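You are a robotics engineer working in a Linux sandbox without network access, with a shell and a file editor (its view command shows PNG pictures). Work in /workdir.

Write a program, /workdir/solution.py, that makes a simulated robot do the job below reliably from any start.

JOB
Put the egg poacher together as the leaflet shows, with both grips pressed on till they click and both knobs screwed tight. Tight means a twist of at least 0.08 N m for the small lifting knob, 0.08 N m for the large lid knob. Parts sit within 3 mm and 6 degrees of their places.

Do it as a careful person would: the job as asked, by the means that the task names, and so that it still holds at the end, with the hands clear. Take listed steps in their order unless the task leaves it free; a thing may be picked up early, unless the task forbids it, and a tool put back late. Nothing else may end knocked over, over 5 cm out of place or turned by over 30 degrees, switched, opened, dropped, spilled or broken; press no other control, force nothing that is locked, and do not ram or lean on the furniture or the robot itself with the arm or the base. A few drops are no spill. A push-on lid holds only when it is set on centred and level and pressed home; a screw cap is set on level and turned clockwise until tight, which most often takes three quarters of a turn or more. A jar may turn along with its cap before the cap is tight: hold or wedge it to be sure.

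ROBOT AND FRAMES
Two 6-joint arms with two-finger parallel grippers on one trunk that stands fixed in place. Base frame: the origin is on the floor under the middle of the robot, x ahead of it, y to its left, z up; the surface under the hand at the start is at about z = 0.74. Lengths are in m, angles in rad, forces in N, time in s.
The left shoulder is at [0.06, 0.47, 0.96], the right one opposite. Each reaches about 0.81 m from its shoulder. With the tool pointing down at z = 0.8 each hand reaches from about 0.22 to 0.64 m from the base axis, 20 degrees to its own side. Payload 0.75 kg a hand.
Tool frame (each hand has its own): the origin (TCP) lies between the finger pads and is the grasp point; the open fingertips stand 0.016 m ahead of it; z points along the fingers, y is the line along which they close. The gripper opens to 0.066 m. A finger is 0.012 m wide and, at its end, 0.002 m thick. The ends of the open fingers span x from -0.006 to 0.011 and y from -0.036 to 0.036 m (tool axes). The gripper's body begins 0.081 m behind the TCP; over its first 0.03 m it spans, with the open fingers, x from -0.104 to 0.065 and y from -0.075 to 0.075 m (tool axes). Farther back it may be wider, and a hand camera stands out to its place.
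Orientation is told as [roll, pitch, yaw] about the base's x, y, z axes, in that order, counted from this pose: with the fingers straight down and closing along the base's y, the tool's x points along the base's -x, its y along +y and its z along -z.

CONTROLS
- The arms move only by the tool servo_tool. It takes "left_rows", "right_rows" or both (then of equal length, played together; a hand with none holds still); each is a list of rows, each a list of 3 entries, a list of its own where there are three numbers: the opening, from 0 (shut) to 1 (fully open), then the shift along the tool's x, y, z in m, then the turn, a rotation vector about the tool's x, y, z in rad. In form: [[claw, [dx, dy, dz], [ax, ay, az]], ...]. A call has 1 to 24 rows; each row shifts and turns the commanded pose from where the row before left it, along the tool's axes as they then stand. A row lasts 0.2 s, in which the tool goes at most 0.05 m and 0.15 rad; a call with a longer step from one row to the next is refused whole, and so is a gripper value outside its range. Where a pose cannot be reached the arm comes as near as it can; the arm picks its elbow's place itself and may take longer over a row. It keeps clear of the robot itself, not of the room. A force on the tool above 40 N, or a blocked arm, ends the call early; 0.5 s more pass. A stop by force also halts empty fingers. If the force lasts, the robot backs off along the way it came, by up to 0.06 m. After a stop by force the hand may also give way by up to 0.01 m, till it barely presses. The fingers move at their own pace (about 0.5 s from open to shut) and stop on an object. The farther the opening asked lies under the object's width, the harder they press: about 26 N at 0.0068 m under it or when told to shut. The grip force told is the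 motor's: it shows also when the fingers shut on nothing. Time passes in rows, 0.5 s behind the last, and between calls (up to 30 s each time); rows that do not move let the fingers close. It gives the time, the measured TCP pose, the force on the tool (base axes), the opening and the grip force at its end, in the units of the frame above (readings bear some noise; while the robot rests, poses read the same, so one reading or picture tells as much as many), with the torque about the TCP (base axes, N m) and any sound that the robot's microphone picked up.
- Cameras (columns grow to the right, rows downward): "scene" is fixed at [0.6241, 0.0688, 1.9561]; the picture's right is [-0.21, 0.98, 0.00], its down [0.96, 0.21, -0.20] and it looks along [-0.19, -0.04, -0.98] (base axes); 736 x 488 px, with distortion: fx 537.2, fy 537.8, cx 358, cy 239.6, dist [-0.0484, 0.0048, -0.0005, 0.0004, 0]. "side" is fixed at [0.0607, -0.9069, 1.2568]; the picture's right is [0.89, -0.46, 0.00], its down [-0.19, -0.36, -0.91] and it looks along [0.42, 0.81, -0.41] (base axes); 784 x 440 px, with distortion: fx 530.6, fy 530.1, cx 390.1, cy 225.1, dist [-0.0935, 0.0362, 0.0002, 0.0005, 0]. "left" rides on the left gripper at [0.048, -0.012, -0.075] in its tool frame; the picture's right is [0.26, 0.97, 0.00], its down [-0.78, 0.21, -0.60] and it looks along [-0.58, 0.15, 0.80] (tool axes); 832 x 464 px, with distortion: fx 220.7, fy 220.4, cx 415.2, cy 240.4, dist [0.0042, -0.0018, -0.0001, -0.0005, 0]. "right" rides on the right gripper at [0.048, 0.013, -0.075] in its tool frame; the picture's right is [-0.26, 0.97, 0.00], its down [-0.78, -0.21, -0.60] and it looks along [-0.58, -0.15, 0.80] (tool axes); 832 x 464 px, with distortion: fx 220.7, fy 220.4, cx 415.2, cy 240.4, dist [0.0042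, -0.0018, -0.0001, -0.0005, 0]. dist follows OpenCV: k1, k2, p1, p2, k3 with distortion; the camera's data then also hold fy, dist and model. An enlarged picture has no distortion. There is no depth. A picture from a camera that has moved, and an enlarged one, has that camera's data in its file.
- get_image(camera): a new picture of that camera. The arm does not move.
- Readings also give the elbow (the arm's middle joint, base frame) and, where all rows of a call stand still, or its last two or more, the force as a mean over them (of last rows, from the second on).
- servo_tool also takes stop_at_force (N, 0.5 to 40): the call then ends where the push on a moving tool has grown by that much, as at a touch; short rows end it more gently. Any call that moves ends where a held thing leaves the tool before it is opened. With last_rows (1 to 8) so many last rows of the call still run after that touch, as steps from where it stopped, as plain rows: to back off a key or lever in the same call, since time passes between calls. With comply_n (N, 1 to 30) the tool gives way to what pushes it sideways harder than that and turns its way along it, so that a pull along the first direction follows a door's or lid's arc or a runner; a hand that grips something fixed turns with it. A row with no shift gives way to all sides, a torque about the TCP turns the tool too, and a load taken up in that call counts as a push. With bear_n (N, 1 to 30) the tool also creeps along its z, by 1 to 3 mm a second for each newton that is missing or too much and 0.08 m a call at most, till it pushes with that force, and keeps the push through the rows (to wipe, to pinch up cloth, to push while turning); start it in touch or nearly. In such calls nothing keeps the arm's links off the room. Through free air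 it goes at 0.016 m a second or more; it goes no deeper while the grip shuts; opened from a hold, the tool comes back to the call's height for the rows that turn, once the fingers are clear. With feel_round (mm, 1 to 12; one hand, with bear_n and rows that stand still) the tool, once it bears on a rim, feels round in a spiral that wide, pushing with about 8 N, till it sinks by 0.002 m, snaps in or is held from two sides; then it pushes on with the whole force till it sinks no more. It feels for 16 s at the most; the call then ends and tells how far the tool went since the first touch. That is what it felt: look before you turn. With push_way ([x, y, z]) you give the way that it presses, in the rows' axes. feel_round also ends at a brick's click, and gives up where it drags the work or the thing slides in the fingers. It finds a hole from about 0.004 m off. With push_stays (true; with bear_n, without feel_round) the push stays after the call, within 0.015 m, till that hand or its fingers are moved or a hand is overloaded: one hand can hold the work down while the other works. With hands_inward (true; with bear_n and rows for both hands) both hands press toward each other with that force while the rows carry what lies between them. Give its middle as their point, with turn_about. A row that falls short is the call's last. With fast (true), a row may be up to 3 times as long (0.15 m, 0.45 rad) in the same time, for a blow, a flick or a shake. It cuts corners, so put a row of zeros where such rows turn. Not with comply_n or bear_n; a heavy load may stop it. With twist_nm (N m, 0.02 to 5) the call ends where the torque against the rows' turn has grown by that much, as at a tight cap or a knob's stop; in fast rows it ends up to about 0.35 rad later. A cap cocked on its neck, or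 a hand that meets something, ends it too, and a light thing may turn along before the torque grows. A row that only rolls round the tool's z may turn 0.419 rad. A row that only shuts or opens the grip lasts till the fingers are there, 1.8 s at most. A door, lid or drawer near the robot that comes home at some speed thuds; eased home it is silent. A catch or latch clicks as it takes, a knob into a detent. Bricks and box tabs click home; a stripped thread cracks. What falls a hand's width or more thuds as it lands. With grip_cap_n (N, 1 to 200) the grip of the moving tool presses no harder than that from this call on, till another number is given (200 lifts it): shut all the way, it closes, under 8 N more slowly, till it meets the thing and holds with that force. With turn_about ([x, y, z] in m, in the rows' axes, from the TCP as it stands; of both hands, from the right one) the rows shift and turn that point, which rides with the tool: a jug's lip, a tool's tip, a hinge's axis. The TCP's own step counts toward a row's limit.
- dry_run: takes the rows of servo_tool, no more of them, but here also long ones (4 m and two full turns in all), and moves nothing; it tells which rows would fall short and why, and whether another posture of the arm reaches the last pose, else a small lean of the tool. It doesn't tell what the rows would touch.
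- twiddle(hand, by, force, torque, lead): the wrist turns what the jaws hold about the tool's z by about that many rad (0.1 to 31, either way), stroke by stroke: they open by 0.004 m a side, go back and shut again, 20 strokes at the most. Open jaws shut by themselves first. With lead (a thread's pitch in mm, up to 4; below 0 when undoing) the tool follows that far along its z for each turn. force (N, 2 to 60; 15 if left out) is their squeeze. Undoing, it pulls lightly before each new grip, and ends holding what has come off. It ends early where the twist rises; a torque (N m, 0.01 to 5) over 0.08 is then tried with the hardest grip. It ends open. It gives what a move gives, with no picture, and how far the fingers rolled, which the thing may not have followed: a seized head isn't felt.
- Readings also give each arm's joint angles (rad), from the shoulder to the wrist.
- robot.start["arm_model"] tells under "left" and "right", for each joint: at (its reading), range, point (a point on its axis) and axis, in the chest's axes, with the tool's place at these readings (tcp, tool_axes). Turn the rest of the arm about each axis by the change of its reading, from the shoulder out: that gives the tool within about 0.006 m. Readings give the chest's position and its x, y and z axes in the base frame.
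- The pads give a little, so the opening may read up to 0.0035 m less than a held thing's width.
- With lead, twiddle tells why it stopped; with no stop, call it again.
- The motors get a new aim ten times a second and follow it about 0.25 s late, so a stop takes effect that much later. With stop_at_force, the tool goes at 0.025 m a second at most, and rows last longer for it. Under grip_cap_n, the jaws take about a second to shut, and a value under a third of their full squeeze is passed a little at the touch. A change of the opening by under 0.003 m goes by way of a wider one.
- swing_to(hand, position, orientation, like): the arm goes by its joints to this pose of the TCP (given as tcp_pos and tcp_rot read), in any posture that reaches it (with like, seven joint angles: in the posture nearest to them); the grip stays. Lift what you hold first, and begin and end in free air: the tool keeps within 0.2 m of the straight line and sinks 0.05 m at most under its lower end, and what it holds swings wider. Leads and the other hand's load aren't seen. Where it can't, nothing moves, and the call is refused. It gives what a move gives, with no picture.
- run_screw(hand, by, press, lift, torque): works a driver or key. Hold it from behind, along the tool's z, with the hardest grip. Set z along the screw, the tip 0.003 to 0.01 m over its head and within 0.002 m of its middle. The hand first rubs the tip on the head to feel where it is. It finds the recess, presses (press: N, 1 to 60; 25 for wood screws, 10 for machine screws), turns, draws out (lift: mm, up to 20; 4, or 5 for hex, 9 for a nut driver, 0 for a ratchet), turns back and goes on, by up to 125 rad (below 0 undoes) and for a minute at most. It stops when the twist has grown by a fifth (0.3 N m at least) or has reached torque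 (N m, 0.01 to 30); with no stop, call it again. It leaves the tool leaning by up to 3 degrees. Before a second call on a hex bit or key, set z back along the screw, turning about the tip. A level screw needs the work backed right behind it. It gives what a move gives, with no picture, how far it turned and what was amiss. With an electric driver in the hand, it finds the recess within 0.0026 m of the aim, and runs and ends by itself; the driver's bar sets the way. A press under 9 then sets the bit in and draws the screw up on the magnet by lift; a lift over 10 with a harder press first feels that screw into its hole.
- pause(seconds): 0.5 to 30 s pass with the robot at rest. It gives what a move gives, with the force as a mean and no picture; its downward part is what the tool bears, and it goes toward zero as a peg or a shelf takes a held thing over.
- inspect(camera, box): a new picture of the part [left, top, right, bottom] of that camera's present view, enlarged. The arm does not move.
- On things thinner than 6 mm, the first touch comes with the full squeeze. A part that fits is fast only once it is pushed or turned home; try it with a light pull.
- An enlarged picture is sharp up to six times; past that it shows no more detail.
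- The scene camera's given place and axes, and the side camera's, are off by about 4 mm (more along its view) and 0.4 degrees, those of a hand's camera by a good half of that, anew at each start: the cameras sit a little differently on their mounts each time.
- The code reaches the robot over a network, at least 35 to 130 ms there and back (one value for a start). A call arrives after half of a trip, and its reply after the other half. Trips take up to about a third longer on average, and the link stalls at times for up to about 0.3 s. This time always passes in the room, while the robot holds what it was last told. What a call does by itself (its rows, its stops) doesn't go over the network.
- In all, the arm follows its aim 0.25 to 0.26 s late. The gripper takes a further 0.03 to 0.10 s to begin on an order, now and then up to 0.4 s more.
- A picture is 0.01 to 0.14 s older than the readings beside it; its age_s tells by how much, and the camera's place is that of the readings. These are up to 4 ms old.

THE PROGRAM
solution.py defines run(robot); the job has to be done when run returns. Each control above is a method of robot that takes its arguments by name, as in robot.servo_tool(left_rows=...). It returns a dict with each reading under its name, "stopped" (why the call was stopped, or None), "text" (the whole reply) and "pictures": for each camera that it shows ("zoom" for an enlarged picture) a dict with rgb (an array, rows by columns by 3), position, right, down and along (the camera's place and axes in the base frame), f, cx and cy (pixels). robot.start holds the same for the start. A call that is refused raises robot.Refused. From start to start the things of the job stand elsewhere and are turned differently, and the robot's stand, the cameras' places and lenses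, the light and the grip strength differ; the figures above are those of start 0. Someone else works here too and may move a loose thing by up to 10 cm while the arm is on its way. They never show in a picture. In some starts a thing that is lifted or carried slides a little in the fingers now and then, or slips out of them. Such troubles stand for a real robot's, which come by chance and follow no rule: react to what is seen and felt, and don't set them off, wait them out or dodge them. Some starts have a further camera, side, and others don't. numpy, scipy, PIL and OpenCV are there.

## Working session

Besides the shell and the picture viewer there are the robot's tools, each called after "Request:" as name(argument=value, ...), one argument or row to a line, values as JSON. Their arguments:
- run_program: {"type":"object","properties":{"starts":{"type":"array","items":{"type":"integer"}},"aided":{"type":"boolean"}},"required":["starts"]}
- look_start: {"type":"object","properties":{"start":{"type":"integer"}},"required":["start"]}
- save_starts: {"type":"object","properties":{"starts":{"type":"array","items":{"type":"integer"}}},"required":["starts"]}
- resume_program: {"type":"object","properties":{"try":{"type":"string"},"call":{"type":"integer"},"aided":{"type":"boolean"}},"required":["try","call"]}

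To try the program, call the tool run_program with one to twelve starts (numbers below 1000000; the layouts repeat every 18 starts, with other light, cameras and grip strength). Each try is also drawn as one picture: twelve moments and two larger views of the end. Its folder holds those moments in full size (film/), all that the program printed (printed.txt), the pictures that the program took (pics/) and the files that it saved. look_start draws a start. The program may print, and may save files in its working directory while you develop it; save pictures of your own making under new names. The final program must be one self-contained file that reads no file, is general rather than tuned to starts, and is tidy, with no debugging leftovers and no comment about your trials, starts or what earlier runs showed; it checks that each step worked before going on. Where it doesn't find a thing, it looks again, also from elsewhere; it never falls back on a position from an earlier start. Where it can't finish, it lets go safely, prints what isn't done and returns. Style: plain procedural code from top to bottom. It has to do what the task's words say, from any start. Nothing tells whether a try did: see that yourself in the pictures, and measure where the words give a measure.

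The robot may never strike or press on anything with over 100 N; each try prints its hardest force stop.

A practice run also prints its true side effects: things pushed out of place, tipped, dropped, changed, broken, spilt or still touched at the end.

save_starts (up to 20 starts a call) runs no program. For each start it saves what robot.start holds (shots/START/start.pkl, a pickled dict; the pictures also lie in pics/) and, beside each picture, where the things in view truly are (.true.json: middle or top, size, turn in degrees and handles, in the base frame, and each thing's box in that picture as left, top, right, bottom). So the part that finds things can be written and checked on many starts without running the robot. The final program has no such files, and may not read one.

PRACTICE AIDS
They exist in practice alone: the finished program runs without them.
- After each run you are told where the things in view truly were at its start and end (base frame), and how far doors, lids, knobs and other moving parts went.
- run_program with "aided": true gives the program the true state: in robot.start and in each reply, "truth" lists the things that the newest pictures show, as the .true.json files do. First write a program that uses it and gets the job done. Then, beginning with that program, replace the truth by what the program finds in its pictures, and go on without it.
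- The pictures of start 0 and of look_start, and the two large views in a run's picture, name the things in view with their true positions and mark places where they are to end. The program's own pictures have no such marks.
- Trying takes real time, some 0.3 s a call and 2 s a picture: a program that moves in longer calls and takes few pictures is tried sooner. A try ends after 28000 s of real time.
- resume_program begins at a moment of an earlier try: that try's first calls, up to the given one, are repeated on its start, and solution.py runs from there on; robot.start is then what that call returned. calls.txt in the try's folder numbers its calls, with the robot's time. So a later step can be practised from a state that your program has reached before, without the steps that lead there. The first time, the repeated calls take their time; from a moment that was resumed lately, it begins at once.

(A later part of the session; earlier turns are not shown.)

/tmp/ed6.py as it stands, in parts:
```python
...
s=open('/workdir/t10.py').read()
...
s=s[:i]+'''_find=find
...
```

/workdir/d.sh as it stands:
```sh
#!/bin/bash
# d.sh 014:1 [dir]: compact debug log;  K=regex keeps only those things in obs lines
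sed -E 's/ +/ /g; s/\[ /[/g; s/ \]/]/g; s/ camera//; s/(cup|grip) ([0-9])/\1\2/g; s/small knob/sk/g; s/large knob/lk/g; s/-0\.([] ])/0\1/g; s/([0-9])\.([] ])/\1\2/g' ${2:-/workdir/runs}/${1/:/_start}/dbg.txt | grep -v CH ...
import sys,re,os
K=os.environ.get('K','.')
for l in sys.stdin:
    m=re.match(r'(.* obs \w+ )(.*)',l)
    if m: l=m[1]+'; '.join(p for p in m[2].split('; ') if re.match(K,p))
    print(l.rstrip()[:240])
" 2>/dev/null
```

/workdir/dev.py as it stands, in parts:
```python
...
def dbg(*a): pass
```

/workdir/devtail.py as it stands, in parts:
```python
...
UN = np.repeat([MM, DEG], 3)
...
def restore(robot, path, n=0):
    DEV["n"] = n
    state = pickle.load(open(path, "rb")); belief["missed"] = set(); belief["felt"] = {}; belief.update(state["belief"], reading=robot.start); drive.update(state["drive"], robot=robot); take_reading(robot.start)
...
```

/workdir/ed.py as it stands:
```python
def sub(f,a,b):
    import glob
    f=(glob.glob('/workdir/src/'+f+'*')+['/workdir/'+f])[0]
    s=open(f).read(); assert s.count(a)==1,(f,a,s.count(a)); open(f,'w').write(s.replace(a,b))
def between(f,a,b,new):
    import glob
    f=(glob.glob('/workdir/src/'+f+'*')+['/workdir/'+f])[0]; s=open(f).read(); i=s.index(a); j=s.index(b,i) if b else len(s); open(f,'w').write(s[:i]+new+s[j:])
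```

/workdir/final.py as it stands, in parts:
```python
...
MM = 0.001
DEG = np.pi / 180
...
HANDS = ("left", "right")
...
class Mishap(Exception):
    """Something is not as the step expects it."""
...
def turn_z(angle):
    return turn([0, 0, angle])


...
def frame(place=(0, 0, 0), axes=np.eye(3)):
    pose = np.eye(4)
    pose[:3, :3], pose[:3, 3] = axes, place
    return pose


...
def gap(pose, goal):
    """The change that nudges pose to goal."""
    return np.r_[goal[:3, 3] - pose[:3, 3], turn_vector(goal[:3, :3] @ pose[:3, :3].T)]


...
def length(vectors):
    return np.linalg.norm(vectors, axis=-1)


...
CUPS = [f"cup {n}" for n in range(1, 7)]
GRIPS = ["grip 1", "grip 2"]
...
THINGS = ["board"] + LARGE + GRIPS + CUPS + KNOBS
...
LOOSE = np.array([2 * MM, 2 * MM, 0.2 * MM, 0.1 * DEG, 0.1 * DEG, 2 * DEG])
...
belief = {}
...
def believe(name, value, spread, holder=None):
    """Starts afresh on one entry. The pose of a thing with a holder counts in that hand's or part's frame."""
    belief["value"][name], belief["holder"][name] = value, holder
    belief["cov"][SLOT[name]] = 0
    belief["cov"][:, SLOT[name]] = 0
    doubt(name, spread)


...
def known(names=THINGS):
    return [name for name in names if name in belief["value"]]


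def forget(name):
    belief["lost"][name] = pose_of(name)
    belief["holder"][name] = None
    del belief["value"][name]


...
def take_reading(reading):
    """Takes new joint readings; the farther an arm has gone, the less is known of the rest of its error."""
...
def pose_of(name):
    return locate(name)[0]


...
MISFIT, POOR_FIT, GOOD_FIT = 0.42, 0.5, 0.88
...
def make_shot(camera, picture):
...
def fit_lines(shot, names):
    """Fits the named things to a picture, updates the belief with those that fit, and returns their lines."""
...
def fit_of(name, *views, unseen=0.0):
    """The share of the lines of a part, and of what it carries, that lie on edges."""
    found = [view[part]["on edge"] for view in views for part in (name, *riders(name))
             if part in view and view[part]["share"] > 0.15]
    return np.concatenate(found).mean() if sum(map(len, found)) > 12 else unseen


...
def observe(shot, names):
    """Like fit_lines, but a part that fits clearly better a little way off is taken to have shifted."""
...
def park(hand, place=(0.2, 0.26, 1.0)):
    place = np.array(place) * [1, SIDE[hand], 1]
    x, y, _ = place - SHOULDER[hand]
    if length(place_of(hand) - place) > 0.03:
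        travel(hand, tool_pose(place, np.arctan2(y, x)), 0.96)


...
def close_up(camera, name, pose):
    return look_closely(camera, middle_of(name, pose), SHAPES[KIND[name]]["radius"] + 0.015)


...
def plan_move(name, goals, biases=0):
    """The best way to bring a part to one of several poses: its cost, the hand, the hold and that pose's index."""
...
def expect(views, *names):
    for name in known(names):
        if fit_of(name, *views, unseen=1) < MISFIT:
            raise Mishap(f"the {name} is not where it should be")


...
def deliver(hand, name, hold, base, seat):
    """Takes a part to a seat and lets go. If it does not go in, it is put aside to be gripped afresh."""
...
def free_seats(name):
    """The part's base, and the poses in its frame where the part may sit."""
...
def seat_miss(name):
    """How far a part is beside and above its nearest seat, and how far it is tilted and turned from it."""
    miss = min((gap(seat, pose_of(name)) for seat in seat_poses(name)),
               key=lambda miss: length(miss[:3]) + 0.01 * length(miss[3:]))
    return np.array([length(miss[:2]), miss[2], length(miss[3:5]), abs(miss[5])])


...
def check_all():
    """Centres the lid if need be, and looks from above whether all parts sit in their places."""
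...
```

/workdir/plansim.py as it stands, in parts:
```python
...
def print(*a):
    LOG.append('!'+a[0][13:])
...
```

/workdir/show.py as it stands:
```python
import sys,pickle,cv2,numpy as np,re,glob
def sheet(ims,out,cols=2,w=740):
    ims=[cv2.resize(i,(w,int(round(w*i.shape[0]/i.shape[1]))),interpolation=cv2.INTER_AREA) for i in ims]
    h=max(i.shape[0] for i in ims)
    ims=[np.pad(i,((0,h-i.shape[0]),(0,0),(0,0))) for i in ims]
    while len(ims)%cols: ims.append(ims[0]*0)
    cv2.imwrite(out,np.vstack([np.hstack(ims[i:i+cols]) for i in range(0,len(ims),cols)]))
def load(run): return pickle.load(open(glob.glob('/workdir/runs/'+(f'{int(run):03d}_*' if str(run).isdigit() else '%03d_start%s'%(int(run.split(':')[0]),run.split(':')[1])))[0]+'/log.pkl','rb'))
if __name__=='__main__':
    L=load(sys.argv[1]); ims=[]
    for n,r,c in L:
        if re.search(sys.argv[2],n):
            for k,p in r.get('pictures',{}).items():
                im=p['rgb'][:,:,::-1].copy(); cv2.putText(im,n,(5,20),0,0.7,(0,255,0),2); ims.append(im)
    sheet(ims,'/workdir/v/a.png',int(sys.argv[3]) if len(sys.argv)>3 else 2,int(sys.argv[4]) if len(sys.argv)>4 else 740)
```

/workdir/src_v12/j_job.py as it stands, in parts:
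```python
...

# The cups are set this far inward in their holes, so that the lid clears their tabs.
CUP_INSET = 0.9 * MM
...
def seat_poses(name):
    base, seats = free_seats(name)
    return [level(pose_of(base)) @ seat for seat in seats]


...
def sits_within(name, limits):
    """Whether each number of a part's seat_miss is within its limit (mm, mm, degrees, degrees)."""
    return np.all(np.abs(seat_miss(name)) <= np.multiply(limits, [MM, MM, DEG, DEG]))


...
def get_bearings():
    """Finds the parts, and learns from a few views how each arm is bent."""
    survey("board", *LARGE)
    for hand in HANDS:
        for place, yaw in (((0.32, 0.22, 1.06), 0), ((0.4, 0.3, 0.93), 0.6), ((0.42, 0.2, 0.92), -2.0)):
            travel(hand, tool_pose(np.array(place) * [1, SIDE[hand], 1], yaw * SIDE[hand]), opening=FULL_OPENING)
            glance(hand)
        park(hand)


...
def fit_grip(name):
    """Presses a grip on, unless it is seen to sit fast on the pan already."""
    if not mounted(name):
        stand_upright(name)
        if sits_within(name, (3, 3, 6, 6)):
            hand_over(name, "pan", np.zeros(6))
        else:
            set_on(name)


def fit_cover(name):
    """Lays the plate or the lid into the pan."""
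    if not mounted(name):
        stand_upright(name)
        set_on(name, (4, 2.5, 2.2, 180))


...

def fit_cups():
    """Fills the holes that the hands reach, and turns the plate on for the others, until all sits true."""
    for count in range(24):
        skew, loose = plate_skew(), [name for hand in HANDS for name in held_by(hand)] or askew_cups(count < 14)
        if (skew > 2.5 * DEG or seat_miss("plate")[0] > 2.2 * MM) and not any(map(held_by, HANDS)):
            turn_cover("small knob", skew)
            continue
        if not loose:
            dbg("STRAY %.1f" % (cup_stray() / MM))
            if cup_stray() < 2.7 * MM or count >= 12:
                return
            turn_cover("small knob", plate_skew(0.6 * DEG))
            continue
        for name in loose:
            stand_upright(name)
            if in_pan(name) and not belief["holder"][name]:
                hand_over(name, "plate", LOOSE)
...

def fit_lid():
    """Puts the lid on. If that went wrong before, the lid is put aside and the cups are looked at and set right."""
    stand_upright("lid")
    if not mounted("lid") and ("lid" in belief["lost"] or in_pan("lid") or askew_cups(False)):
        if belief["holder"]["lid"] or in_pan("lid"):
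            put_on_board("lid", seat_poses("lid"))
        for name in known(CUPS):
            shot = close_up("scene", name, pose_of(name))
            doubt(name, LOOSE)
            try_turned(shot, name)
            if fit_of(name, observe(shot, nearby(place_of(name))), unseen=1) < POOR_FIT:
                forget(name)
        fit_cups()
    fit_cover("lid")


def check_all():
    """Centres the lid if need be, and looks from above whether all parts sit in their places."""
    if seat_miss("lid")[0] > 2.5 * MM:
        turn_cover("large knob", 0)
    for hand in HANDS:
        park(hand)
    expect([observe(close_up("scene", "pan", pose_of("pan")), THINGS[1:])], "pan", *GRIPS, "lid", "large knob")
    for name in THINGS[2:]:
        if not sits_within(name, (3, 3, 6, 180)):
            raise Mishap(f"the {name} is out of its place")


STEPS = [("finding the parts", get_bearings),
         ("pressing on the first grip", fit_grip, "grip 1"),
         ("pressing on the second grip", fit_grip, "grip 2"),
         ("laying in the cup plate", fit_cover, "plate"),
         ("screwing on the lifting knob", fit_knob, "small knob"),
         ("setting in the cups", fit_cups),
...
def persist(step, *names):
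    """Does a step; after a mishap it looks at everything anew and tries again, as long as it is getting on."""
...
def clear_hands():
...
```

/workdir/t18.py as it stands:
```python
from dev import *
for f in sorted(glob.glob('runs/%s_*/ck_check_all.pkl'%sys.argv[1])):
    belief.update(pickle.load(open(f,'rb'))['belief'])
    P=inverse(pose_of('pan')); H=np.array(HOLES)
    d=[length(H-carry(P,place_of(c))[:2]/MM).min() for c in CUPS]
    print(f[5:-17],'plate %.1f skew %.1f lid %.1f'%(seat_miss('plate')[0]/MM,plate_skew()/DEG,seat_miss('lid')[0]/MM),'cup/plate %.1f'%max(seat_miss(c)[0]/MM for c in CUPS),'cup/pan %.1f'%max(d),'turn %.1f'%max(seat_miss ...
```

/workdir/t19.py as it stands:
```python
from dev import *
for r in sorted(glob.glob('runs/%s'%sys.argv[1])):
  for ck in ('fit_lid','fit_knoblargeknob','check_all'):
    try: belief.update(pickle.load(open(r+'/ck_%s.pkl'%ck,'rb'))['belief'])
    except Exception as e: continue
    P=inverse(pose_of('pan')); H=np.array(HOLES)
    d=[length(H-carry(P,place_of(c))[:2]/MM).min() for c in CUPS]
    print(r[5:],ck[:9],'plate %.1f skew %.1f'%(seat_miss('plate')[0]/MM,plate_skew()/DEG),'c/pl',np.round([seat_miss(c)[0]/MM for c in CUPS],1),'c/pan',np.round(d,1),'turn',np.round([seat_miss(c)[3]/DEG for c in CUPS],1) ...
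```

Request:
run_program(
  starts=[525937,893462,294538,30728,877006,831932,367450,611123,748805,129391,958607,442295],
)

```text
start 525937: the program ran to its end; ended at 959 s after 681 calls; force stops 0; side effects: none; picture: runs/039_start525937/film.png
truly, at the start (base frame, m): poaching pan middle [0.523, 0.018, 0.784], turned -88.0 degrees; cup plate middle [0.544, 0.419, 0.764], turned 77.0 degrees; poaching cup middle [0.329, 0.386, 0.776], turned -119.0 degrees; poaching cup middle [0.342, 0.227, 0.776], turned 92.0 degrees; poaching cup middle [0.346, 0.127, 0.776], turned 92.0 degrees; poaching cup middle [0.307, 0.011, 0.776], turned 86.0 degrees; poaching cup middle [0.439, -0.21, 0.776], turned 102.0 degrees; poaching cup middle [0.348, -0.288, 0.776], turned 16.0 degrees; poacher lid middle [0.557, -0.395, 0.787], turned -84.0 degrees; pan grip middle [0.313, 0.513, 0.751], turned -99.0 degrees; pan grip middle [0.333, -0.461, 0.758], turned -177.0 degrees; small lifting knob middle [0.284, 0.099, 0.753], turned 110.0 degrees; large lid knob middle [0.383, -0.372, 0.766], turned 96.0 degrees; long beech board middle [0.478, 0.017, 0.746], turned -88.0 degrees
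truly, at the end (base frame, m): poaching pan middle [0.513, 0.022, 0.784], turned -88.0 degrees; cup plate middle [0.513, 0.024, 0.811], turned -88.0 degrees; poaching cup middle [0.589, 0.027, 0.799], turned 2.0 degrees; poaching cup middle [0.548, 0.091, 0.799], turned 61.0 degrees; poaching cup middle [0.554, -0.04, 0.799], turned -58.0 degrees; poaching cup middle [0.477, -0.043, 0.799], turned -118.0 degrees; poaching cup middle [0.473, 0.088, 0.799], turned 122.0 degrees; poaching cup middle [0.438, 0.021, 0.799], turned -178.0 degrees; poacher lid middle [0.512, 0.023, 0.844], turned -107.0 degrees; pan grip middle [0.506, 0.172, 0.814], turned 92.0 degrees; pan grip middle [0.519, -0.128, 0.814], turned -87.0 degrees; small lifting knob middle [0.513, 0.024, 0.827], turned -143.0 degrees; large lid knob middle [0.512, 0.023, 0.884], turned 31.0 degrees; long beech board middle [0.478, 0.017, 0.746], turned -88.0 degrees
The poacher is put together.

start 893462: the program ran to its end; ended at 963 s after 675 calls; force stops 0; side effects: none; picture: runs/039_start893462/film.png
truly, at the start (base frame, m): poaching pan middle [0.565, 0.025, 0.784], turned -90.0 degrees; cup plate middle [0.628, 0.394, 0.764], turned -13.0 degrees; poaching cup middle [0.392, 0.34, 0.776], turned 90.0 degrees; poaching cup middle [0.392, 0.24, 0.776], turned 90.0 degrees; poaching cup middle [0.354, 0.15, 0.776], turned -77.0 degrees; poaching cup middle [0.392, -0.09, 0.776], turned -90.0 degrees; poaching cup middle [0.392, -0.19, 0.776], turned -90.0 degrees; poaching cup middle [0.373, -0.282, 0.776], turned 111.0 degrees; poacher lid middle [0.594, -0.294, 0.787], turned -171.0 degrees; pan grip middle [0.446, 0.433, 0.763], turned -158.0 degrees;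 pan grip middle [0.37, -0.476, 0.751], turned 85.0 degrees; small lifting knob middle [0.335, 0.036, 0.753], turned 165.0 degrees; large lid knob middle [0.39, -0.011, 0.766], turned -90.0 degrees; long beech board middle [0.52, 0.025, 0.746], turned -90.0 degrees
truly, at the end (base frame, m): poaching pan middle [0.548, 0.031, 0.784], turned -91.0 degrees; cup plate middle [0.549, 0.032, 0.811], turned -151.0 degrees; poaching cup middle [0.587, 0.097, 0.799], turned 59.0 degrees; poaching cup middle [0.512, 0.098, 0.799], turned 120.0 degrees; poaching cup middle [0.624, 0.031, 0.799], turned -1.0 degrees; poaching cup middle [0.509, -0.033, 0.799], turned -120.0 degrees; poaching cup middle [0.585, -0.035, 0.799], turned -61.0 degrees; poaching cup middle [0.473, 0.034, 0.799], turned 179.0 degrees; poacher lid middle [0.547, 0.033, 0.844], turned 133.0 degrees; pan grip middle [0.55, 0.181, 0.814], turned -91.0 degrees; pan grip middle [0.546, -0.119, 0.814], turned -90.0 degrees; small lifting knob middle [0.549, 0.032, 0.827], turned 60.0 degrees; large lid knob middle [0.547, 0.033, 0.884], turned -146.0 degrees
Trying again: stopped in row 9 (right hand): the held thing left the tool; the commanded pose is now the measured one.
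The poacher is put together.

start 294538: the program ran to its end; ended at 887 s after 591 calls; force stops 0; side effects: none; picture: runs/039_start294538/film.png
truly, at the start (base frame, m): poaching pan middle [0.473, 0.077, 0.784], turned -90.0 degrees; cup plate middle [0.475, 0.392, 0.764], turned -90.0 degrees; poaching cup middle [0.299, 0.392, 0.776], turned 90.0 degrees; poaching cup middle [0.299, 0.292, 0.776], turned 90.0 degrees; poaching cup middle [0.3, 0.192, 0.776], turned 90.0 degrees; poaching cup middle [0.3, -0.038, 0.776], turned -90.0 degrees; poaching cup middle [0.3, -0.138, 0.776], turned -90.0 degrees; poaching cup middle [0.3, -0.238, 0.776], turned -90.0 degrees; poacher lid middle [0.547, -0.298, 0.785], turned -91.0 degrees; pan grip middle [0.307, 0.522, 0.763], turned -60.0 degrees; pan grip middle [0.363, -0.402, 0.758], turned -165.0 degrees; small lifting knob middle [0.365, -0.151, 0.765], turned -115.0 degrees; large lid knob middle [0.298, 0.041, 0.766], turned -90.0 degrees; long beech board middle [0.428, 0.077, 0.746], turned -90.0 degrees; egg poacher leaflet middle [0.757, 0.066, 0.873], turned -98.0 degrees
truly, at the end (base frame, m): poaching pan middle [0.468, 0.079, 0.784], turned -90.0 degrees; cup plate middle [0.468, 0.08, 0.811], turned -150.0 degrees; poaching cup middle [0.393, 0.079, 0.799], turned 180.0 degrees; poaching cup middle [0.506, 0.146, 0.799], turned 59.0 degrees; poaching cup middle [0.544, 0.079, 0.799], turned 0.0 degrees; poaching cup middle [0.43, 0.015, 0.799], turned -120.0 degrees; poaching cup middle [0.506, 0.013, 0.799], turned -59.0 degrees; poaching cup middle [0.43, 0.146, 0.799], turned 120.0 degrees; poacher lid middle [0.467, 0.08, 0.844], turned -3.0 degrees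; pan grip middle [0.468, 0.229, 0.814], turned -90.0 degrees; pan grip middle [0.468, -0.071, 0.814], turned -90.0 degrees; small lifting knob middle [0.468, 0.08, 0.827], turned 95.0 degrees; large lid knob middle [0.467, 0.08, 0.884], turned -139.0 degrees; long beech board middle [0.428, 0.077, 0.746], turned -90.0 degrees
Trying again: the plate lies otherwise than planned.
The poacher is put together.

start 30728: the program ran to its end; ended at 964 s after 674 calls; force stops 0; side effects: none; picture: runs/039_start30728/film.png
truly, at the start (base frame, m): poaching pan middle [0.554, 0.006, 0.784], turned 82.0 degrees; cup plate middle [0.562, 0.35, 0.764], turned 94.0 degrees; poaching cup middle [0.319, 0.497, 0.764], turned -32.0 degrees; poaching cup middle [0.335, 0.214, 0.776], turned 92.0 degrees; poaching cup middle [0.338, 0.114, 0.776], turned 92.0 degrees; poaching cup middle [0.349, -0.071, 0.776], turned 165.0 degrees; poaching cup middle [0.347, -0.216, 0.776], turned -88.0 degrees; poaching cup middle [0.35, -0.316, 0.776], turned -88.0 degrees; poacher lid middle [0.581, -0.385, 0.786], turned 116.0 degrees; pan grip middle [0.391, 0.383, 0.763], turned 55.0 degrees; pan grip middle [0.327, -0.431, 0.763], turned -33.0 degrees; small lifting knob middle [0.344, 0.293, 0.765], turned 74.0 degrees; large lid knob middle [0.319, 0.029, 0.766], turned 58.0 degrees; long beech board middle [0.469, 0.002, 0.746], turned -88.0 degrees
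truly, at the end (base frame, m): poaching pan middle [0.544, 0.011, 0.784], turned 82.0 degrees; cup plate middle [0.543, 0.011, 0.811], turned 23.0 degrees; poaching cup middle [0.59, 0.072, 0.799], turned 52.0 degrees; poaching cup middle [0.515, 0.081, 0.799], turned 113.0 degrees; poaching cup middle [0.619, 0.003, 0.799], turned -7.0 degrees; poaching cup middle [0.573, -0.057, 0.799], turned -67.0 degrees; poaching cup middle [0.498, -0.048, 0.799], turned -127.0 degrees; poaching cup middle [0.468, 0.021, 0.799], turned 172.0 degrees; poacher lid middle [0.545, 0.01, 0.844], turned 123.0 degrees; pan grip middle [0.565, 0.16, 0.814], turned -99.0 degrees; pan grip middle [0.523, -0.138, 0.814], turned 83.0 degrees; small lifting knob middle [0.543, 0.011, 0.827], turned 52.0 degrees; large lid knob middle [0.545, 0.01, 0.884], turned -44.0 degrees; long beech board middle [0.469, 0.002, 0.746], turned -88.0 degrees
Trying again: the cup 3 is not where it was.
The poacher is put together.

start 877006: the program ran to its end; ended at 924 s after 656 calls; force stops 0; side effects: none; picture: runs/039_start877006/film.png
truly, at the start (base frame, m): poaching pan middle [0.522, 0.021, 0.784], turned -92.0 degrees; cup plate middle [0.587, 0.421, 0.764], turned -50.0 degrees; poaching cup middle [0.36, 0.342, 0.776], turned 88.0 degrees; poaching cup middle [0.357, 0.242, 0.776], turned 88.0 degrees; poaching cup middle [0.329, 0.15, 0.776], turned 18.0 degrees; poaching cup middle [0.345, -0.088, 0.776], turned -92.0 degrees; poaching cup middle [0.341, -0.188, 0.776], turned -92.0 degrees; poaching cup middle [0.338, -0.288, 0.776], turned -92.0 degrees; poacher lid middle [0.511, -0.297, 0.787], turned -92.0 degrees; pan grip middle [0.376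, 0.486, 0.761], turned 157.0 degrees; pan grip middle [0.338, -0.378, 0.763], turned -92.0 degrees; small lifting knob middle [0.323, 0.052, 0.765], turned -26.0 degrees; large lid knob middle [0.346, -0.009, 0.766], turned -92.0 degrees; long beech board middle [0.477, 0.023, 0.746], turned -92.0 degrees
truly, at the end (base frame, m): poaching pan middle [0.516, 0.022, 0.784], turned -91.0 degrees; cup plate middle [0.516, 0.022, 0.811], turned 149.0 degrees; poaching cup middle [0.554, 0.087, 0.799], turned 59.0 degrees; poaching cup middle [0.481, 0.089, 0.799], turned 118.0 degrees; poaching cup middle [0.592, 0.02, 0.799], turned -3.0 degrees; poaching cup middle [0.478, -0.043, 0.799], turned -121.0 degrees; poaching cup middle [0.441, 0.024, 0.799], turned 178.0 degrees; poaching cup middle [0.552, -0.045, 0.799], turned -61.0 degrees; poacher lid middle [0.515, 0.023, 0.844], turned -141.0 degrees; pan grip middle [0.518, 0.172, 0.814], turned 88.0 degrees; pan grip middle [0.513, -0.128, 0.814], turned 89.0 degrees; small lifting knob middle [0.516, 0.022, 0.827], turned -134.0 degrees; large lid knob middle [0.515, 0.023, 0.884], turned -139.0 degrees; long beech board middle [0.477, 0.023, 0.746], turned -92.0 degrees
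The poacher is put together.

start 831932: the program ran to its end; ended at 910 s after 609 calls; force stops 0; side effects: none; picture: runs/039_start831932/film.png
truly, at the start (base frame, m): poaching pan middle [0.524, 0.062, 0.784], turned -90.0 degrees; cup plate middle [0.599, 0.44, 0.764], turned 86.0 degrees; poaching cup middle [0.351, 0.377, 0.776], turned 90.0 degrees; poaching cup middle [0.337, 0.276, 0.776], turned 106.0 degrees; poaching cup middle [0.351, 0.177, 0.776], turned 90.0 degrees; poaching cup middle [0.351, -0.053, 0.776], turned -90.0 degrees; poaching cup middle [0.351, -0.153, 0.776], turned -90.0 degrees; poaching cup middle [0.351, -0.253, 0.776], turned -90.0 degrees; poacher lid middle [0.529, -0.309, 0.787], turned -1.0 degrees; pan grip middle [0.377, 0.487, 0.763], turned 178.0 degrees; pan grip middle [0.314, -0.406, 0.759], turned 131.0 degrees; small lifting knob middle [0.278, -0.066, 0.753], turned 89.0 degrees; large lid knob middle [0.312, 0.042, 0.766], turned 43.0 degrees; long beech board middle [0.479, 0.062, 0.746], turned -90.0 degrees
truly, at the end (base frame, m): poaching pan middle [0.515, 0.064, 0.784], turned -89.0 degrees; cup plate middle [0.514, 0.063, 0.811], turned -29.0 degrees; poaching cup middle [0.551, 0.13, 0.799], turned 60.0 degrees; poaching cup middle [0.477, 0.129, 0.799], turned 120.0 degrees; poaching cup middle [0.59, 0.064, 0.799], turned 0.0 degrees; poaching cup middle [0.478, -0.002, 0.799], turned -119.0 degrees; poaching cup middle [0.438, 0.063, 0.799], turned -178.0 degrees; poaching cup middle [0.553, -0.003, 0.799], turned -59.0 degrees; poacher lid middle [0.514, 0.065, 0.844], turned -45.0 degrees; pan grip middle [0.513, 0.214, 0.814], turned 91.0 degrees; pan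 grip middle [0.517, -0.086, 0.814], turned -89.0 degrees; small lifting knob middle [0.514, 0.063, 0.827], turned 30.0 degrees; large lid knob middle [0.514, 0.065, 0.884], turned 10.0 degrees; long beech board middle [0.479, 0.062, 0.746], turned -90.0 degrees
The poacher is put together.

start 367450: the program ran to its end; ended at 961 s after 635 calls; force stops 0; side effects: none; picture: runs/039_start367450/film.png
truly, at the start (base frame, m): poaching pan middle [0.511, 0.002, 0.784], turned -91.0 degrees; cup plate middle [0.571, 0.297, 0.764], turned 91.0 degrees; poaching cup middle [0.394, 0.501, 0.764], turned -113.0 degrees; poaching cup middle [0.342, 0.22, 0.776], turned 89.0 degrees; poaching cup middle [0.34, 0.12, 0.776], turned 89.0 degrees; poaching cup middle [0.336, -0.11, 0.776], turned -91.0 degrees; poaching cup middle [0.335, -0.21, 0.776], turned -91.0 degrees; poaching cup middle [0.305, -0.311, 0.776], turned 112.0 degrees; poacher lid middle [0.537, -0.337, 0.787], turned -179.0 degrees; pan grip middle [0.37, 0.388, 0.763], turned -177.0 degrees; pan grip middle [0.29, -0.434, 0.763], turned -93.0 degrees; small lifting knob middle [0.355, 0.303, 0.765], turned 158.0 degrees; large lid knob middle [0.336, -0.031, 0.766], turned -91.0 degrees; long beech board middle [0.466, 0.003, 0.746], turned -91.0 degrees
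truly, at the end (base frame, m): poaching pan middle [0.508, 0.002, 0.784], turned -90.0 degrees; cup plate middle [0.507, 0.002, 0.811], turned -30.0 degrees; poaching cup middle [0.547, 0.068, 0.799], turned 60.0 degrees; poaching cup middle [0.469, 0.068, 0.799], turned 119.0 degrees; poaching cup middle [0.584, 0.002, 0.799], turned -1.0 degrees; poaching cup middle [0.468, -0.062, 0.799], turned -119.0 degrees; poaching cup middle [0.544, -0.063, 0.799], turned -59.0 degrees; poaching cup middle [0.432, 0.003, 0.799], turned 180.0 degrees; poacher lid middle [0.507, 0.001, 0.844], turned 150.0 degrees; pan grip middle [0.508, 0.152, 0.814], turned -91.0 degrees; pan grip middle [0.508, -0.148, 0.814], turned 90.0 degrees; small lifting knob middle [0.507, 0.002, 0.827], turned 143.0 degrees; large lid knob middle [0.507, 0.001, 0.884], turned -75.0 degrees
Trying again: the grip 1 is not where it was.
The poacher is put together.

start 611123: the program ran to its end; ended at 1219 s after 857 calls; force stops 0; side effects: none; picture: runs/039_start611123/film.png
truly, at the start (base frame, m): poaching pan middle [0.565, 0.075, 0.784], turned -90.0 degrees; cup plate middle [0.595, 0.424, 0.764], turned 87.0 degrees; poaching cup middle [0.378, 0.458, 0.776], turned 151.0 degrees; poaching cup middle [0.378, 0.292, 0.776], turned 56.0 degrees; poaching cup middle [0.353, 0.148, 0.776], turned -88.0 degrees; poaching cup middle [0.392, -0.04, 0.776], turned -90.0 degrees; poaching cup middle [0.382, -0.25, 0.776], turned -17.0 degrees; poaching cup middle [0.355, -0.401, 0.764], turned 0.0 degrees; poacher lid middle [0.614, -0.295, 0.787], turned 173.0 degrees; pan grip middle [0.427, 0.563, 0.751], turned 7.0 degrees; pan grip middle [0.42, -0.167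, 0.763], turned 112.0 degrees; small lifting knob middle [0.329, 0.08, 0.753], turned -102.0 degrees; large lid knob middle [0.39, 0.039, 0.766], turned -90.0 degrees; long beech board middle [0.52, 0.075, 0.746], turned -90.0 degrees
truly, at the end (base frame, m): poaching pan middle [0.562, 0.009, 0.784], turned -91.0 degrees; cup plate middle [0.562, 0.008, 0.811], turned -152.0 degrees; poaching cup middle [0.598, -0.057, 0.799], turned -64.0 degrees; poaching cup middle [0.638, 0.007, 0.799], turned -2.0 degrees; poaching cup middle [0.602, 0.074, 0.799], turned 58.0 degrees; poaching cup middle [0.522, -0.056, 0.799], turned -121.0 degrees; poaching cup middle [0.486, 0.011, 0.799], turned 178.0 degrees; poaching cup middle [0.528, 0.076, 0.799], turned 118.0 degrees; poacher lid middle [0.561, 0.01, 0.844], turned 143.0 degrees; pan grip middle [0.565, 0.159, 0.814], turned -92.0 degrees; pan grip middle [0.558, -0.141, 0.814], turned 89.0 degrees; small lifting knob middle [0.562, 0.008, 0.827], turned 46.0 degrees; large lid knob middle [0.561, 0.01, 0.884], turned -154.0 degrees
Trying again: the cup 5 is not where it was.
Trying again: the cup 1 is out of its place.
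Trying again: the cup 1 is out of its place.
Trying again: the cup 1 is out of its place.
Trying again: the cup 1 is out of its place.
Trying again: the cup 1 is out of its place.
Trying again: the cup 1 is out of its place.
Trying again: the cup 1 is out of its place.
Trying again: the cup 1 is out of its place.
Trying again: the cup 1 is out of its place.
Stopped: the cup 1 is out of its place. Not done: the last check.

start 748805: the program ran to its end; ended at 978 s after 690 calls; force stops 0; side effects: none; picture: runs/039_start748805/film.png
truly, at the start (base frame, m): poaching pan middle [0.565, 0.075, 0.784], turned -90.0 degrees; cup plate middle [0.595, 0.424, 0.764], turned 87.0 degrees; poaching cup middle [0.378, 0.458, 0.776], turned 151.0 degrees; poaching cup middle [0.378, 0.292, 0.776], turned 56.0 degrees; poaching cup middle [0.353, 0.148, 0.776], turned -88.0 degrees; poaching cup middle [0.392, -0.04, 0.776], turned -90.0 degrees; poaching cup middle [0.382, -0.25, 0.776], turned -17.0 degrees; poaching cup middle [0.355, -0.401, 0.764], turned 0.0 degrees; poacher lid middle [0.614, -0.295, 0.787], turned 173.0 degrees; pan grip middle [0.427, 0.563, 0.751], turned 7.0 degrees; pan grip middle [0.42, -0.167, 0.763], turned 112.0 degrees; small lifting knob middle [0.329, 0.08, 0.753], turned -102.0 degrees; large lid knob middle [0.39, 0.039, 0.766], turned -90.0 degrees; long beech board middle [0.52, 0.075, 0.746], turned -90.0 degrees
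truly, at the end (base frame, m): poaching pan middle [0.556, 0.022, 0.784], turned -88.0 degrees; cup plate middle [0.555, 0.024, 0.811], turned -88.0 degrees; poaching cup middle [0.63, 0.028, 0.799], turned 2.0 degrees; poaching cup middle [0.591, 0.091, 0.799], turned 62.0 degrees; poaching cup middle [0.516, 0.088, 0.799], turned 120.0 degrees; poaching cup middle [0.519, -0.042, 0.799], turned -118.0 degrees; poaching cup middle [0.48, 0.02, 0.799], turned -179.0 degrees; poaching cup middle [0.594, -0.041, 0.799], turned -61.0 degrees; poacher lid middle [0.555, 0.021, 0.844], turned 165.0 degrees; pan grip middle [0.55, 0.172, 0.814], turned -88.0 degrees; pan grip middle [0.561, -0.128, 0.814], turned 93.0 degrees; small lifting knob middle [0.555, 0.024, 0.827], turned 110.0 degrees; large lid knob middle [0.555, 0.021, 0.884], turned -129.0 degrees; long beech board middle [0.52, 0.075, 0.746], turned -90.0 degrees
The poacher is put together.

start 129391: the program ran to its end; ended at 940 s after 640 calls; force stops 0; side effects: none; picture: runs/039_start129391/film.png
truly, at the start (base frame, m): poaching pan middle [0.529, 0.025, 0.784], turned -88.0 degrees; cup plate middle [0.522, 0.34, 0.764], turned -88.0 degrees; poaching cup middle [0.319, 0.507, 0.764], turned 106.0 degrees; poaching cup middle [0.349, 0.235, 0.776], turned 92.0 degrees; poaching cup middle [0.324, 0.097, 0.776], turned -17.0 degrees; poaching cup middle [0.359, -0.095, 0.776], turned -88.0 degrees; poaching cup middle [0.397, -0.19, 0.776], turned 177.0 degrees; poaching cup middle [0.372, -0.319, 0.776], turned 85.0 degrees; poacher lid middle [0.568, -0.4, 0.786], turned 92.0 degrees; pan grip middle [0.329, 0.389, 0.763], turned 43.0 degrees; pan grip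 middle [0.364, -0.452, 0.759], turned 152.0 degrees; small lifting knob middle [0.47, -0.182, 0.765], turned 49.0 degrees; large lid knob middle [0.329, -0.013, 0.766], turned 113.0 degrees; long beech board middle [0.484, 0.024, 0.746], turned -88.0 degrees
truly, at the end (base frame, m): poaching pan middle [0.52, 0.028, 0.784], turned -88.0 degrees; cup plate middle [0.518, 0.028, 0.811], turned 92.0 degrees; poaching cup middle [0.479, 0.093, 0.799], turned 121.0 degrees; poaching cup middle [0.553, 0.095, 0.799], turned 62.0 degrees; poaching cup middle [0.594, 0.031, 0.799], turned 3.0 degrees; poaching cup middle [0.483, -0.038, 0.799], turned -118.0 degrees; poaching cup middle [0.558, -0.035, 0.799], turned -58.0 degrees; poaching cup middle [0.444, 0.026, 0.799], turned -178.0 degrees; poacher lid middle [0.518, 0.029, 0.844], turned 168.0 degrees; pan grip middle [0.514, 0.178, 0.814], turned -87.0 degrees; pan grip middle [0.526, -0.122, 0.814], turned -87.0 degrees; small lifting knob middle [0.518, 0.028, 0.827], turned -99.0 degrees; large lid knob middle [0.518, 0.029, 0.884], turned 82.0 degrees; long beech board middle [0.484, 0.024, 0.746], turned -88.0 degrees
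The poacher is put together.

start 958607: the program ran to its end; ended at 1002 s after 670 calls; force stops 0; side effects: none; picture: runs/039_start958607/film.png
truly, at the start (base frame, m): poaching pan middle [0.515, 0.025, 0.784], turned -90.0 degrees; cup plate middle [0.567, 0.384, 0.764], turned 178.0 degrees; poaching cup middle [0.321, 0.408, 0.776], turned 86.0 degrees; poaching cup middle [0.342, 0.24, 0.776], turned 90.0 degrees; poaching cup middle [0.33, 0.132, 0.776], turned -99.0 degrees; poaching cup middle [0.342, -0.09, 0.776], turned -90.0 degrees; poaching cup middle [0.31, -0.18, 0.776], turned 98.0 degrees; poaching cup middle [0.311, -0.288, 0.776], turned -140.0 degrees; poacher lid middle [0.527, -0.362, 0.787], turned 4.0 degrees; pan grip middle [0.391, 0.499, 0.758], turned -58.0 degrees; pan grip middle [0.308, -0.441, 0.759], turned -155.0 degrees; small lifting knob middle [0.528, 0.22, 0.765], turned 166.0 degrees; large lid knob middle [0.34, -0.011, 0.766], turned -90.0 degrees; long beech board middle [0.47, 0.025, 0.746], turned -90.0 degrees
truly, at the end (base frame, m): poaching pan middle [0.51, 0.027, 0.784], turned -90.0 degrees; cup plate middle [0.509, 0.028, 0.811], turned 30.0 degrees; poaching cup middle [0.546, 0.094, 0.799], turned 61.0 degrees; poaching cup middle [0.472, 0.093, 0.799], turned 120.0 degrees; poaching cup middle [0.585, 0.029, 0.799], turned 0.0 degrees; poaching cup middle [0.547, -0.037, 0.799], turned -60.0 degrees; poaching cup middle [0.434, 0.028, 0.799], turned -179.0 degrees; poaching cup middle [0.472, -0.037, 0.799], turned -120.0 degrees; poacher lid middle [0.509, 0.028, 0.844], turned -69.0 degrees; pan grip middle [0.508, 0.177, 0.814], turned -90.0 degrees; pan grip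 middle [0.511, -0.123, 0.814], turned -89.0 degrees; small lifting knob middle [0.509, 0.028, 0.827], turned 121.0 degrees; large lid knob middle [0.509, 0.028, 0.884], turned -174.0 degrees; long beech board middle [0.47, 0.025, 0.746], turned -90.0 degrees
The poacher is put together.

start 442295: the program ran to its end; ended at 1018 s after 680 calls; force stops 0; side effects: none; picture: runs/039_start442295/film.png
truly, at the start (base frame, m): poaching pan middle [0.515, 0.025, 0.784], turned -90.0 degrees; cup plate middle [0.567, 0.384, 0.764], turned 178.0 degrees; poaching cup middle [0.321, 0.408, 0.776], turned 86.0 degrees; poaching cup middle [0.342, 0.24, 0.776], turned 90.0 degrees; poaching cup middle [0.33, 0.132, 0.776], turned -99.0 degrees; poaching cup middle [0.342, -0.09, 0.776], turned -90.0 degrees; poaching cup middle [0.31, -0.18, 0.776], turned 98.0 degrees; poaching cup middle [0.311, -0.288, 0.776], turned -140.0 degrees; poacher lid middle [0.527, -0.362, 0.787], turned 4.0 degrees; pan grip middle [0.391, 0.499, 0.758], turned -58.0 degrees; pan grip middle [0.308, -0.441, 0.759], turned -155.0 degrees; small lifting knob middle [0.528, 0.22, 0.765], turned 166.0 degrees; large lid knob middle [0.34, -0.011, 0.766], turned -90.0 degrees; long beech board middle [0.47, 0.025, 0.746], turned -90.0 degrees
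truly, at the end (base frame, m): poaching pan middle [0.509, 0.028, 0.784], turned -91.0 degrees; cup plate middle [0.509, 0.028, 0.811], turned 88.0 degrees; poaching cup middle [0.549, 0.092, 0.799], turned 57.0 degrees; poaching cup middle [0.473, 0.095, 0.799], turned 119.0 degrees; poaching cup middle [0.584, 0.027, 0.799], turned -2.0 degrees; poaching cup middle [0.544, -0.038, 0.799], turned -62.0 degrees; poaching cup middle [0.434, 0.03, 0.799], turned 177.0 degrees; poaching cup middle [0.469, -0.036, 0.799], turned -121.0 degrees; poacher lid middle [0.508, 0.029, 0.844], turned -34.0 degrees; pan grip middle [0.511, 0.178, 0.814], turned -91.0 degrees; pan grip middle [0.506, -0.122, 0.814], turned -91.0 degrees; small lifting knob middle [0.509, 0.028, 0.827], turned 105.0 degrees; large lid knob middle [0.508, 0.029, 0.884], turned -127.0 degrees; long beech board middle [0.47, 0.025, 0.746], turned -90.0 degrees
Trying again: the grip 2 is not where it was.
The poacher is put together.
```

```bash
cd /workdir; rm -rf runs/0[012]*_start*/rec.pkl runs/0[012]*_start*/ov; df -h /workdir | tail -1; python3 t19.py 039_start611123; python3 t18.py 039; K='cup1' ./d.sh 039:611123 | awk '/STEP fit_lid/{f=1} f' | grep -E "cup1.* d|STEP|FINAL" | cut -c1-220 | head -30; grep -h STRAY runs/039_*/dbg.txt | awk '{printf "%s ",$4}'
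```

```text
/dev/vda        252G   63G   19G  77% /
039_start611123 fit_lid plate 0.7 skew -0.3 c/pl [0.2 2.2 1.6 0.7 0.2 0.9] c/pan [0.1 2.4 1.  0.9 0.8 1.2] turn [0.1 0.3 1.9 0.5 0.3 0.5]
039_start611123 fit_knobl plate 0.6 skew -0.3 c/pl [1.2 2.2 1.6 0.5 0.2 0.8] c/pan [1.1 2.4 1.1 0.4 0.8 1.2] turn [1.  0.3 1.9 0.7 0.3 0.5]
039_start611123 check_all plate 0.4 skew -0.3 c/pl [3.  2.1 1.6 0.4 0.2 0.8] c/pan [3.1 2.5 1.1 0.7 0.6 1.2] turn [2.4 0.4 2.  0.5 0.4 0.4]
039_start129391 plate 1.4 skew -0.3 lid 2.0 cup/plate 1.5 cup/pan 2.1 turn 0.9
039_start294538 plate 0.4 skew -0.4 lid 1.4 cup/plate 1.8 cup/pan 2.0 turn 1.2
039_start30728 plate 0.6 skew 0.4 lid 1.4 cup/plate 1.9 cup/pan 2.4 turn 0.9
039_start367450 plate 0.9 skew -0.2 lid 1.9 cup/plate 1.0 cup/pan 2.3 turn 0.9
039_start442295 plate 0.6 skew -0.5 lid 1.6 cup/plate 1.1 cup/pan 1.8 turn 2.1
039_start525937 plate 1.2 skew -0.4 lid 1.0 cup/plate 1.4 cup/pan 2.5 turn 0.7
039_start611123 plate 0.4 skew -0.3 lid 1.3 cup/plate 3.0 cup/pan 3.1 turn 2.4
039_start748805 plate 1.2 skew -0.4 lid 0.9 cup/plate 2.1 cup/pan 2.7 turn 2.5
039_start831932 plate 0.6 skew -0.1 lid 1.7 cup/plate 1.3 cup/pan 1.6 turn 1.4
039_start877006 plate 0.9 skew -0.2 lid 1.0 cup/plate 1.6 cup/pan 1.7 turn 2.0
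039_start893462 plate 1.2 skew -0.2 lid 1.6 cup/plate 1.3 cup/pan 1.8 turn 0.6
039_start958607 plate 1.1 skew -0.2 lid 1.3 cup/plate 1.2 cup/pan 2.0 turn 1.1
[644 904s] STEP fit_lid
[665 933s] obs sceneZ cup1 0.89/3 d[1.7 0 -0.2 0.3 -3.4 -2.2]
[680 950s] obs sceneZ cup1 0.70/5 d[0 0 -0.1 0.1 0 1.1]
[681 950s] obs right cup1 0.94/1 d[-0.6 0.3 -0.9 0.6 1.2 0]
[685 954s] STEP fit_knob lk
[702 979s] obs sceneZ cup1 0.62/2 d[1.8 0 -0.4 0.4 -4 -1.7]
[792 1142s] STEP check_all
[857 1219s] FINAL plate [0.3 0.1 0.2 0.3]; lid [1.3 0.1 0.1 6]; grip1 [0.4 0.7 1.2 0.2]; grip2 [0 0.2 0.2 0.1]; cup1 [3.6 -3.2 6.4 2.4]; cup2 [2.1 0.2 0.3 0.4]; cup3 [1.5 0.4 0.3 2]; cup4 [0.4 0.3 0.2 0.6]; cup5 [0.2 0.3
2.7 2.3 1.8 3.0 2.4 2.7 2.2 2.0 2.5 3.9 2.4 2.7 1.7 1.8 1.8 1.7 2.0 
```

```bash
cd /workdir && cat > t23.py <<'E'
from dev import *
import re
for r in sorted(glob.glob('runs/%s_*'%sys.argv[1])):
    try: b=pickle.load(open(r+'/ck_check_all.pkl','rb'))['belief']
    except Exception: continue
    old=pickle.load(open(r+'/ck_fit_lid.pkl','rb'))['belief']['value']
    n=int(re.search(r'STEP check_all.*?\[(\d+) \d+s\]   obs sceneZ',open(r+'/dbg.txt').read(),re.S)[1])
    c='/tmp/last_%s.pkl'%r[5:]
    if not os.path.exists(c):
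        f=open(r+'/rec.pkl','rb')
        for i in range(n+1):
            nm,kw,rep=pickle.load(f)
            if nm=='servo_tool': last=rep
        pickle.dump((last,rep),open(c,'wb'))
    last,rep=pickle.load(open(c,'rb'))
    belief.update(b,reading=last); take_reading(last)
    pic=list(rep['pictures'].values())[0]; pic['rgb']=cv2.imdecode(pic['rgb'],1); shot=make_shot('scene',pic)
    for name in CUPS:
        seat=min(free_seats(name)[1],key=lambda s:length(gap(s,belief['value'][name])))
        believe(name,seat,LOOSE,'plate')
    L=fit_lines(shot,THINGS[1:])
    print(r[5:].ljust(16),'fit %.2f'%min(fit_of(c,L) for c in CUPS),'miss %.1f turn %.1f'%(max(seat_miss(c)[0] for c in CUPS)/MM,max(seat_miss(c)[3] for c in CUPS)/DEG),'vs before %.1f'%(max(length(gap(old[c],belief['value'][c])[:2]) for c in CUPS)/MM))
E
python3 t23.py '03[1239]'
```

```text
031_start151263  fit 0.93 miss 2.5 turn 0.4 vs before 0.7
031_start157792  fit 0.90 miss 1.1 turn 1.0 vs before 0.3
031_start165508  fit 0.89 miss 2.0 turn 0.9 vs before 0.4
031_start393266  fit 0.89 miss 1.0 turn 0.8 vs before 0.4
031_start420995  fit 0.92 miss 1.9 turn 0.7 vs before 0.4
031_start526542  fit 0.91 miss 1.2 turn 1.8 vs before 0.5
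031_start5786    fit 0.88 miss 2.2 turn 1.1 vs before 1.1
031_start693247  fit 0.95 miss 1.7 turn 1.0 vs before 0.4
031_start704845  fit 0.90 miss 2.3 turn 0.8 vs before 0.4
031_start730175  fit 0.91 miss 2.0 turn 1.3 vs before 0.1
031_start836619  fit 0.91 miss 2.1 turn 1.1 vs before 0.8
032_start173670  fit 0.90 miss 1.4 turn 0.6 vs before 1.0
032_start197585  fit 0.92 miss 1.9 turn 0.9 vs before 0.5
032_start313014  fit 0.93 miss 2.4 turn 1.5 vs before 0.8
032_start357296  fit 0.83 miss 1.7 turn 2.6 vs before 0.7
032_start400399  fit 0.91 miss 2.2 turn 0.8 vs before 0.4
032_start491238  fit 0.89 miss 1.2 turn 1.3 vs before 2.3
032_start713255  fit 0.90 miss 1.6 turn 0.6 vs before 0.2
032_start730742  fit 0.90 miss 1.4 turn 1.0 vs before 0.5
032_start78627   fit 0.89 miss 1.7 turn 1.2 vs before 0.7
032_start79678   fit 0.90 miss 2.2 turn 2.2 vs before 0.2
032_start801531  fit 0.93 miss 1.2 turn 2.5 vs before 0.4
032_start966046  fit 0.92 miss 1.4 turn 0.3 vs before 1.9
033_start1       fit 0.93 miss 2.3 turn 1.3 vs before 0.2
033_start11      fit 0.87 miss 1.8 turn 0.9 vs before 1.5
033_start12      fit 0.92 miss 1.5 turn 0.7 vs before 2.0
033_start13      fit 0.93 miss 1.9 turn 1.2 vs before 0.4
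033_start15      fit 0.89 miss 2.8 turn 1.9 vs before 2.6
033_start17      fit 0.89 miss 2.0 turn 1.2 vs before 0.3
033_start2       fit 0.88 miss 1.7 turn 1.5 vs before 1.5
033_start3       fit 0.85 miss 1.5 turn 1.2 vs before 1.6
033_start5       fit 0.84 miss 1.4 turn 2.4 vs before 3.3
033_start6       fit 0.90 miss 1.1 turn 0.5 vs before 0.8
033_start8       fit 0.91 miss 1.2 turn 2.2 vs before 0.5
033_start9       fit 0.93 miss 1.6 turn 1.0 vs before 0.9
039_start129391  fit 0.92 miss 1.4 turn 1.2 vs before 0.4
039_start294538  fit 0.93 miss 1.0 turn 0.7 vs before 0.5
039_start30728   fit 0.93 miss 2.0 turn 0.7 vs before 0.8
039_start367450  fit 0.91 miss 1.1 turn 0.9 vs before 0.6
039_start442295  fit 0.92 miss 1.1 turn 0.9 vs before 1.0
039_start525937  fit 0.96 miss 1.3 turn 1.0 vs before 0.6
039_start611123  fit 0.90 miss 2.4 turn 1.8 vs before 0.7
039_start748805  fit 0.89 miss 2.3 turn 2.1 vs before 0.5
039_start831932  fit 0.91 miss 1.4 turn 1.0 vs before 0.3
039_start877006  fit 0.89 miss 1.6 turn 1.5 vs before 0.3
039_start893462  fit 0.91 miss 1.1 turn 0.6 vs before 0.8
039_start958607  fit 0.90 miss 1.4 turn 1.4 vs before 0.7
```

```bash
cd /workdir && python3 - <<'E'
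from ed import *
sub('j_','''def fit_lid():
''','''def look_through_lid():
    """Looks at the whole poacher from above, measures the cups afresh through the glass, and returns the view."""
    for hand in HANDS:
        park(hand)
    for name in CUPS:
        base, seats = free_seats(name)
        believe(name, min(seats, key=lambda seat: length(gap(seat, belief["value"][name])[:3])), LOOSE, base)
    return observe(close_up("scene", "pan", pose_of("pan")), known(THINGS[1:]))


def fit_lid():
''')
sub('j_','''        fit_cups()
    fit_cover("lid")
''','''        fit_cups()
    fit_cover("lid")
    view = look_through_lid()
    dbg("UNDER", [(round(fit_of(n, view), 2), np.round(seat_miss(n) / UN[1:5], 1)) for n in CUPS])
    for name in CUPS if "lid" not in belief["lost"] else []:
        if fit_of(name, view, unseen=1) < POOR_FIT or not sits_within(name, ALLOWED_MISS):
            forget("lid")
            raise Mishap(f"the {name} has shifted under the lid")
''')
between('j_','''    for hand in HANDS:
        park(hand)
    expect([observe(close_up("scene", "pan"''','''            raise Mishap(f"the {name} is out of its place")''','''    expect([look_through_lid()], "pan", *GRIPS, *CUPS, "lid", "large knob")
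    for name in THINGS[2:]:
        if not sits_within(name, ALLOWED_MISS if name in CUPS + GRIPS else (*ALLOWED_MISS[:3], 180)):
''')
sub('j_','''        if sits_within(name, (3, 3, 6, 6)):''','''        if sits_within(name, ALLOWED_MISS):''')
sub('j_','''# The cups are set this far''','''# How far a part may end beside and above its seat (mm), and how far tilted and turned (degrees).
ALLOWED_MISS = (3, 3, 6, 6)

# The cups are set this far''')
E
sed -n '/^def look_through_lid/,/^STEPS/p' src/j_job.py
cat > e_tmp.py <<'E'
def run(robot):
    """a cup is set in turned by 9 degrees and believed true; the check under the lid has to notice and mend it"""
    restore(robot, '/workdir/runs/032_start79678/ck_fit_lid.pkl', 516)
    name = "cup 4"
    cost, hand, hold, index = plan_move(name, seat_poses(name)); seat = free_seats(name)[1][index]
    deliver(hand, name, hold, "plate", seat @ frame([-1.5 * MM, 0, 0], turn_z(9 * DEG)))
    fit_cover("lid")
    for e in STEPS[6:]: persist(*e[1:])
    clear_hands()
E
./mk.sh e_tmp.py
```

```text
def look_through_lid():
    """Looks at the whole poacher from above, measures the cups afresh through the glass, and returns the view."""
    for hand in HANDS:
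        park(hand)
    for name in CUPS:
        base, seats = free_seats(name)
        believe(name, min(seats, key=lambda seat: length(gap(seat, belief["value"][name])[:3])), LOOSE, base)
    return observe(close_up("scene", "pan", pose_of("pan")), known(THINGS[1:]))


def fit_lid():
    """Puts the lid on. If that went wrong before, the lid is put aside and the cups are looked at and set right."""
    stand_upright("lid")
    if not mounted("lid") and ("lid" in belief["lost"] or in_pan("lid") or askew_cups(False)):
        if belief["holder"]["lid"] or in_pan("lid"):
            put_on_board("lid", seat_poses("lid"))
        for name in known(CUPS):
            shot = close_up("scene", name, pose_of(name))
            doubt(name, LOOSE)
            try_turned(shot, name)
            if fit_of(name, observe(shot, nearby(place_of(name))), unseen=1) < POOR_FIT:
                forget(name)
        fit_cups()
    fit_cover("lid")
    view = look_through_lid()
    dbg("UNDER", [(round(fit_of(n, view), 2), np.round(seat_miss(n) / UN[1:5], 1)) for n in CUPS])
    for name in CUPS if "lid" not in belief["lost"] else []:
        if fit_of(name, view, unseen=1) < POOR_FIT or not sits_within(name, ALLOWED_MISS):
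            forget("lid")
            raise Mishap(f"the {name} has shifted under the lid")


def check_all():
    """Centres the lid if need be, and looks from above whether all parts sit in their places."""
    if seat_miss("lid")[0] > 2.5 * MM:
        turn_cover("large knob", 0)
    expect([look_through_lid()], "pan", *GRIPS, *CUPS, "lid", "large knob")
    for name in THINGS[2:]:
        if not sits_within(name, ALLOWED_MISS if name in CUPS + GRIPS else (*ALLOWED_MISS[:3], 180)):
            raise Mishap(f"the {name} is out of its place")


STEPS = [("finding the parts", get_bearings),
```

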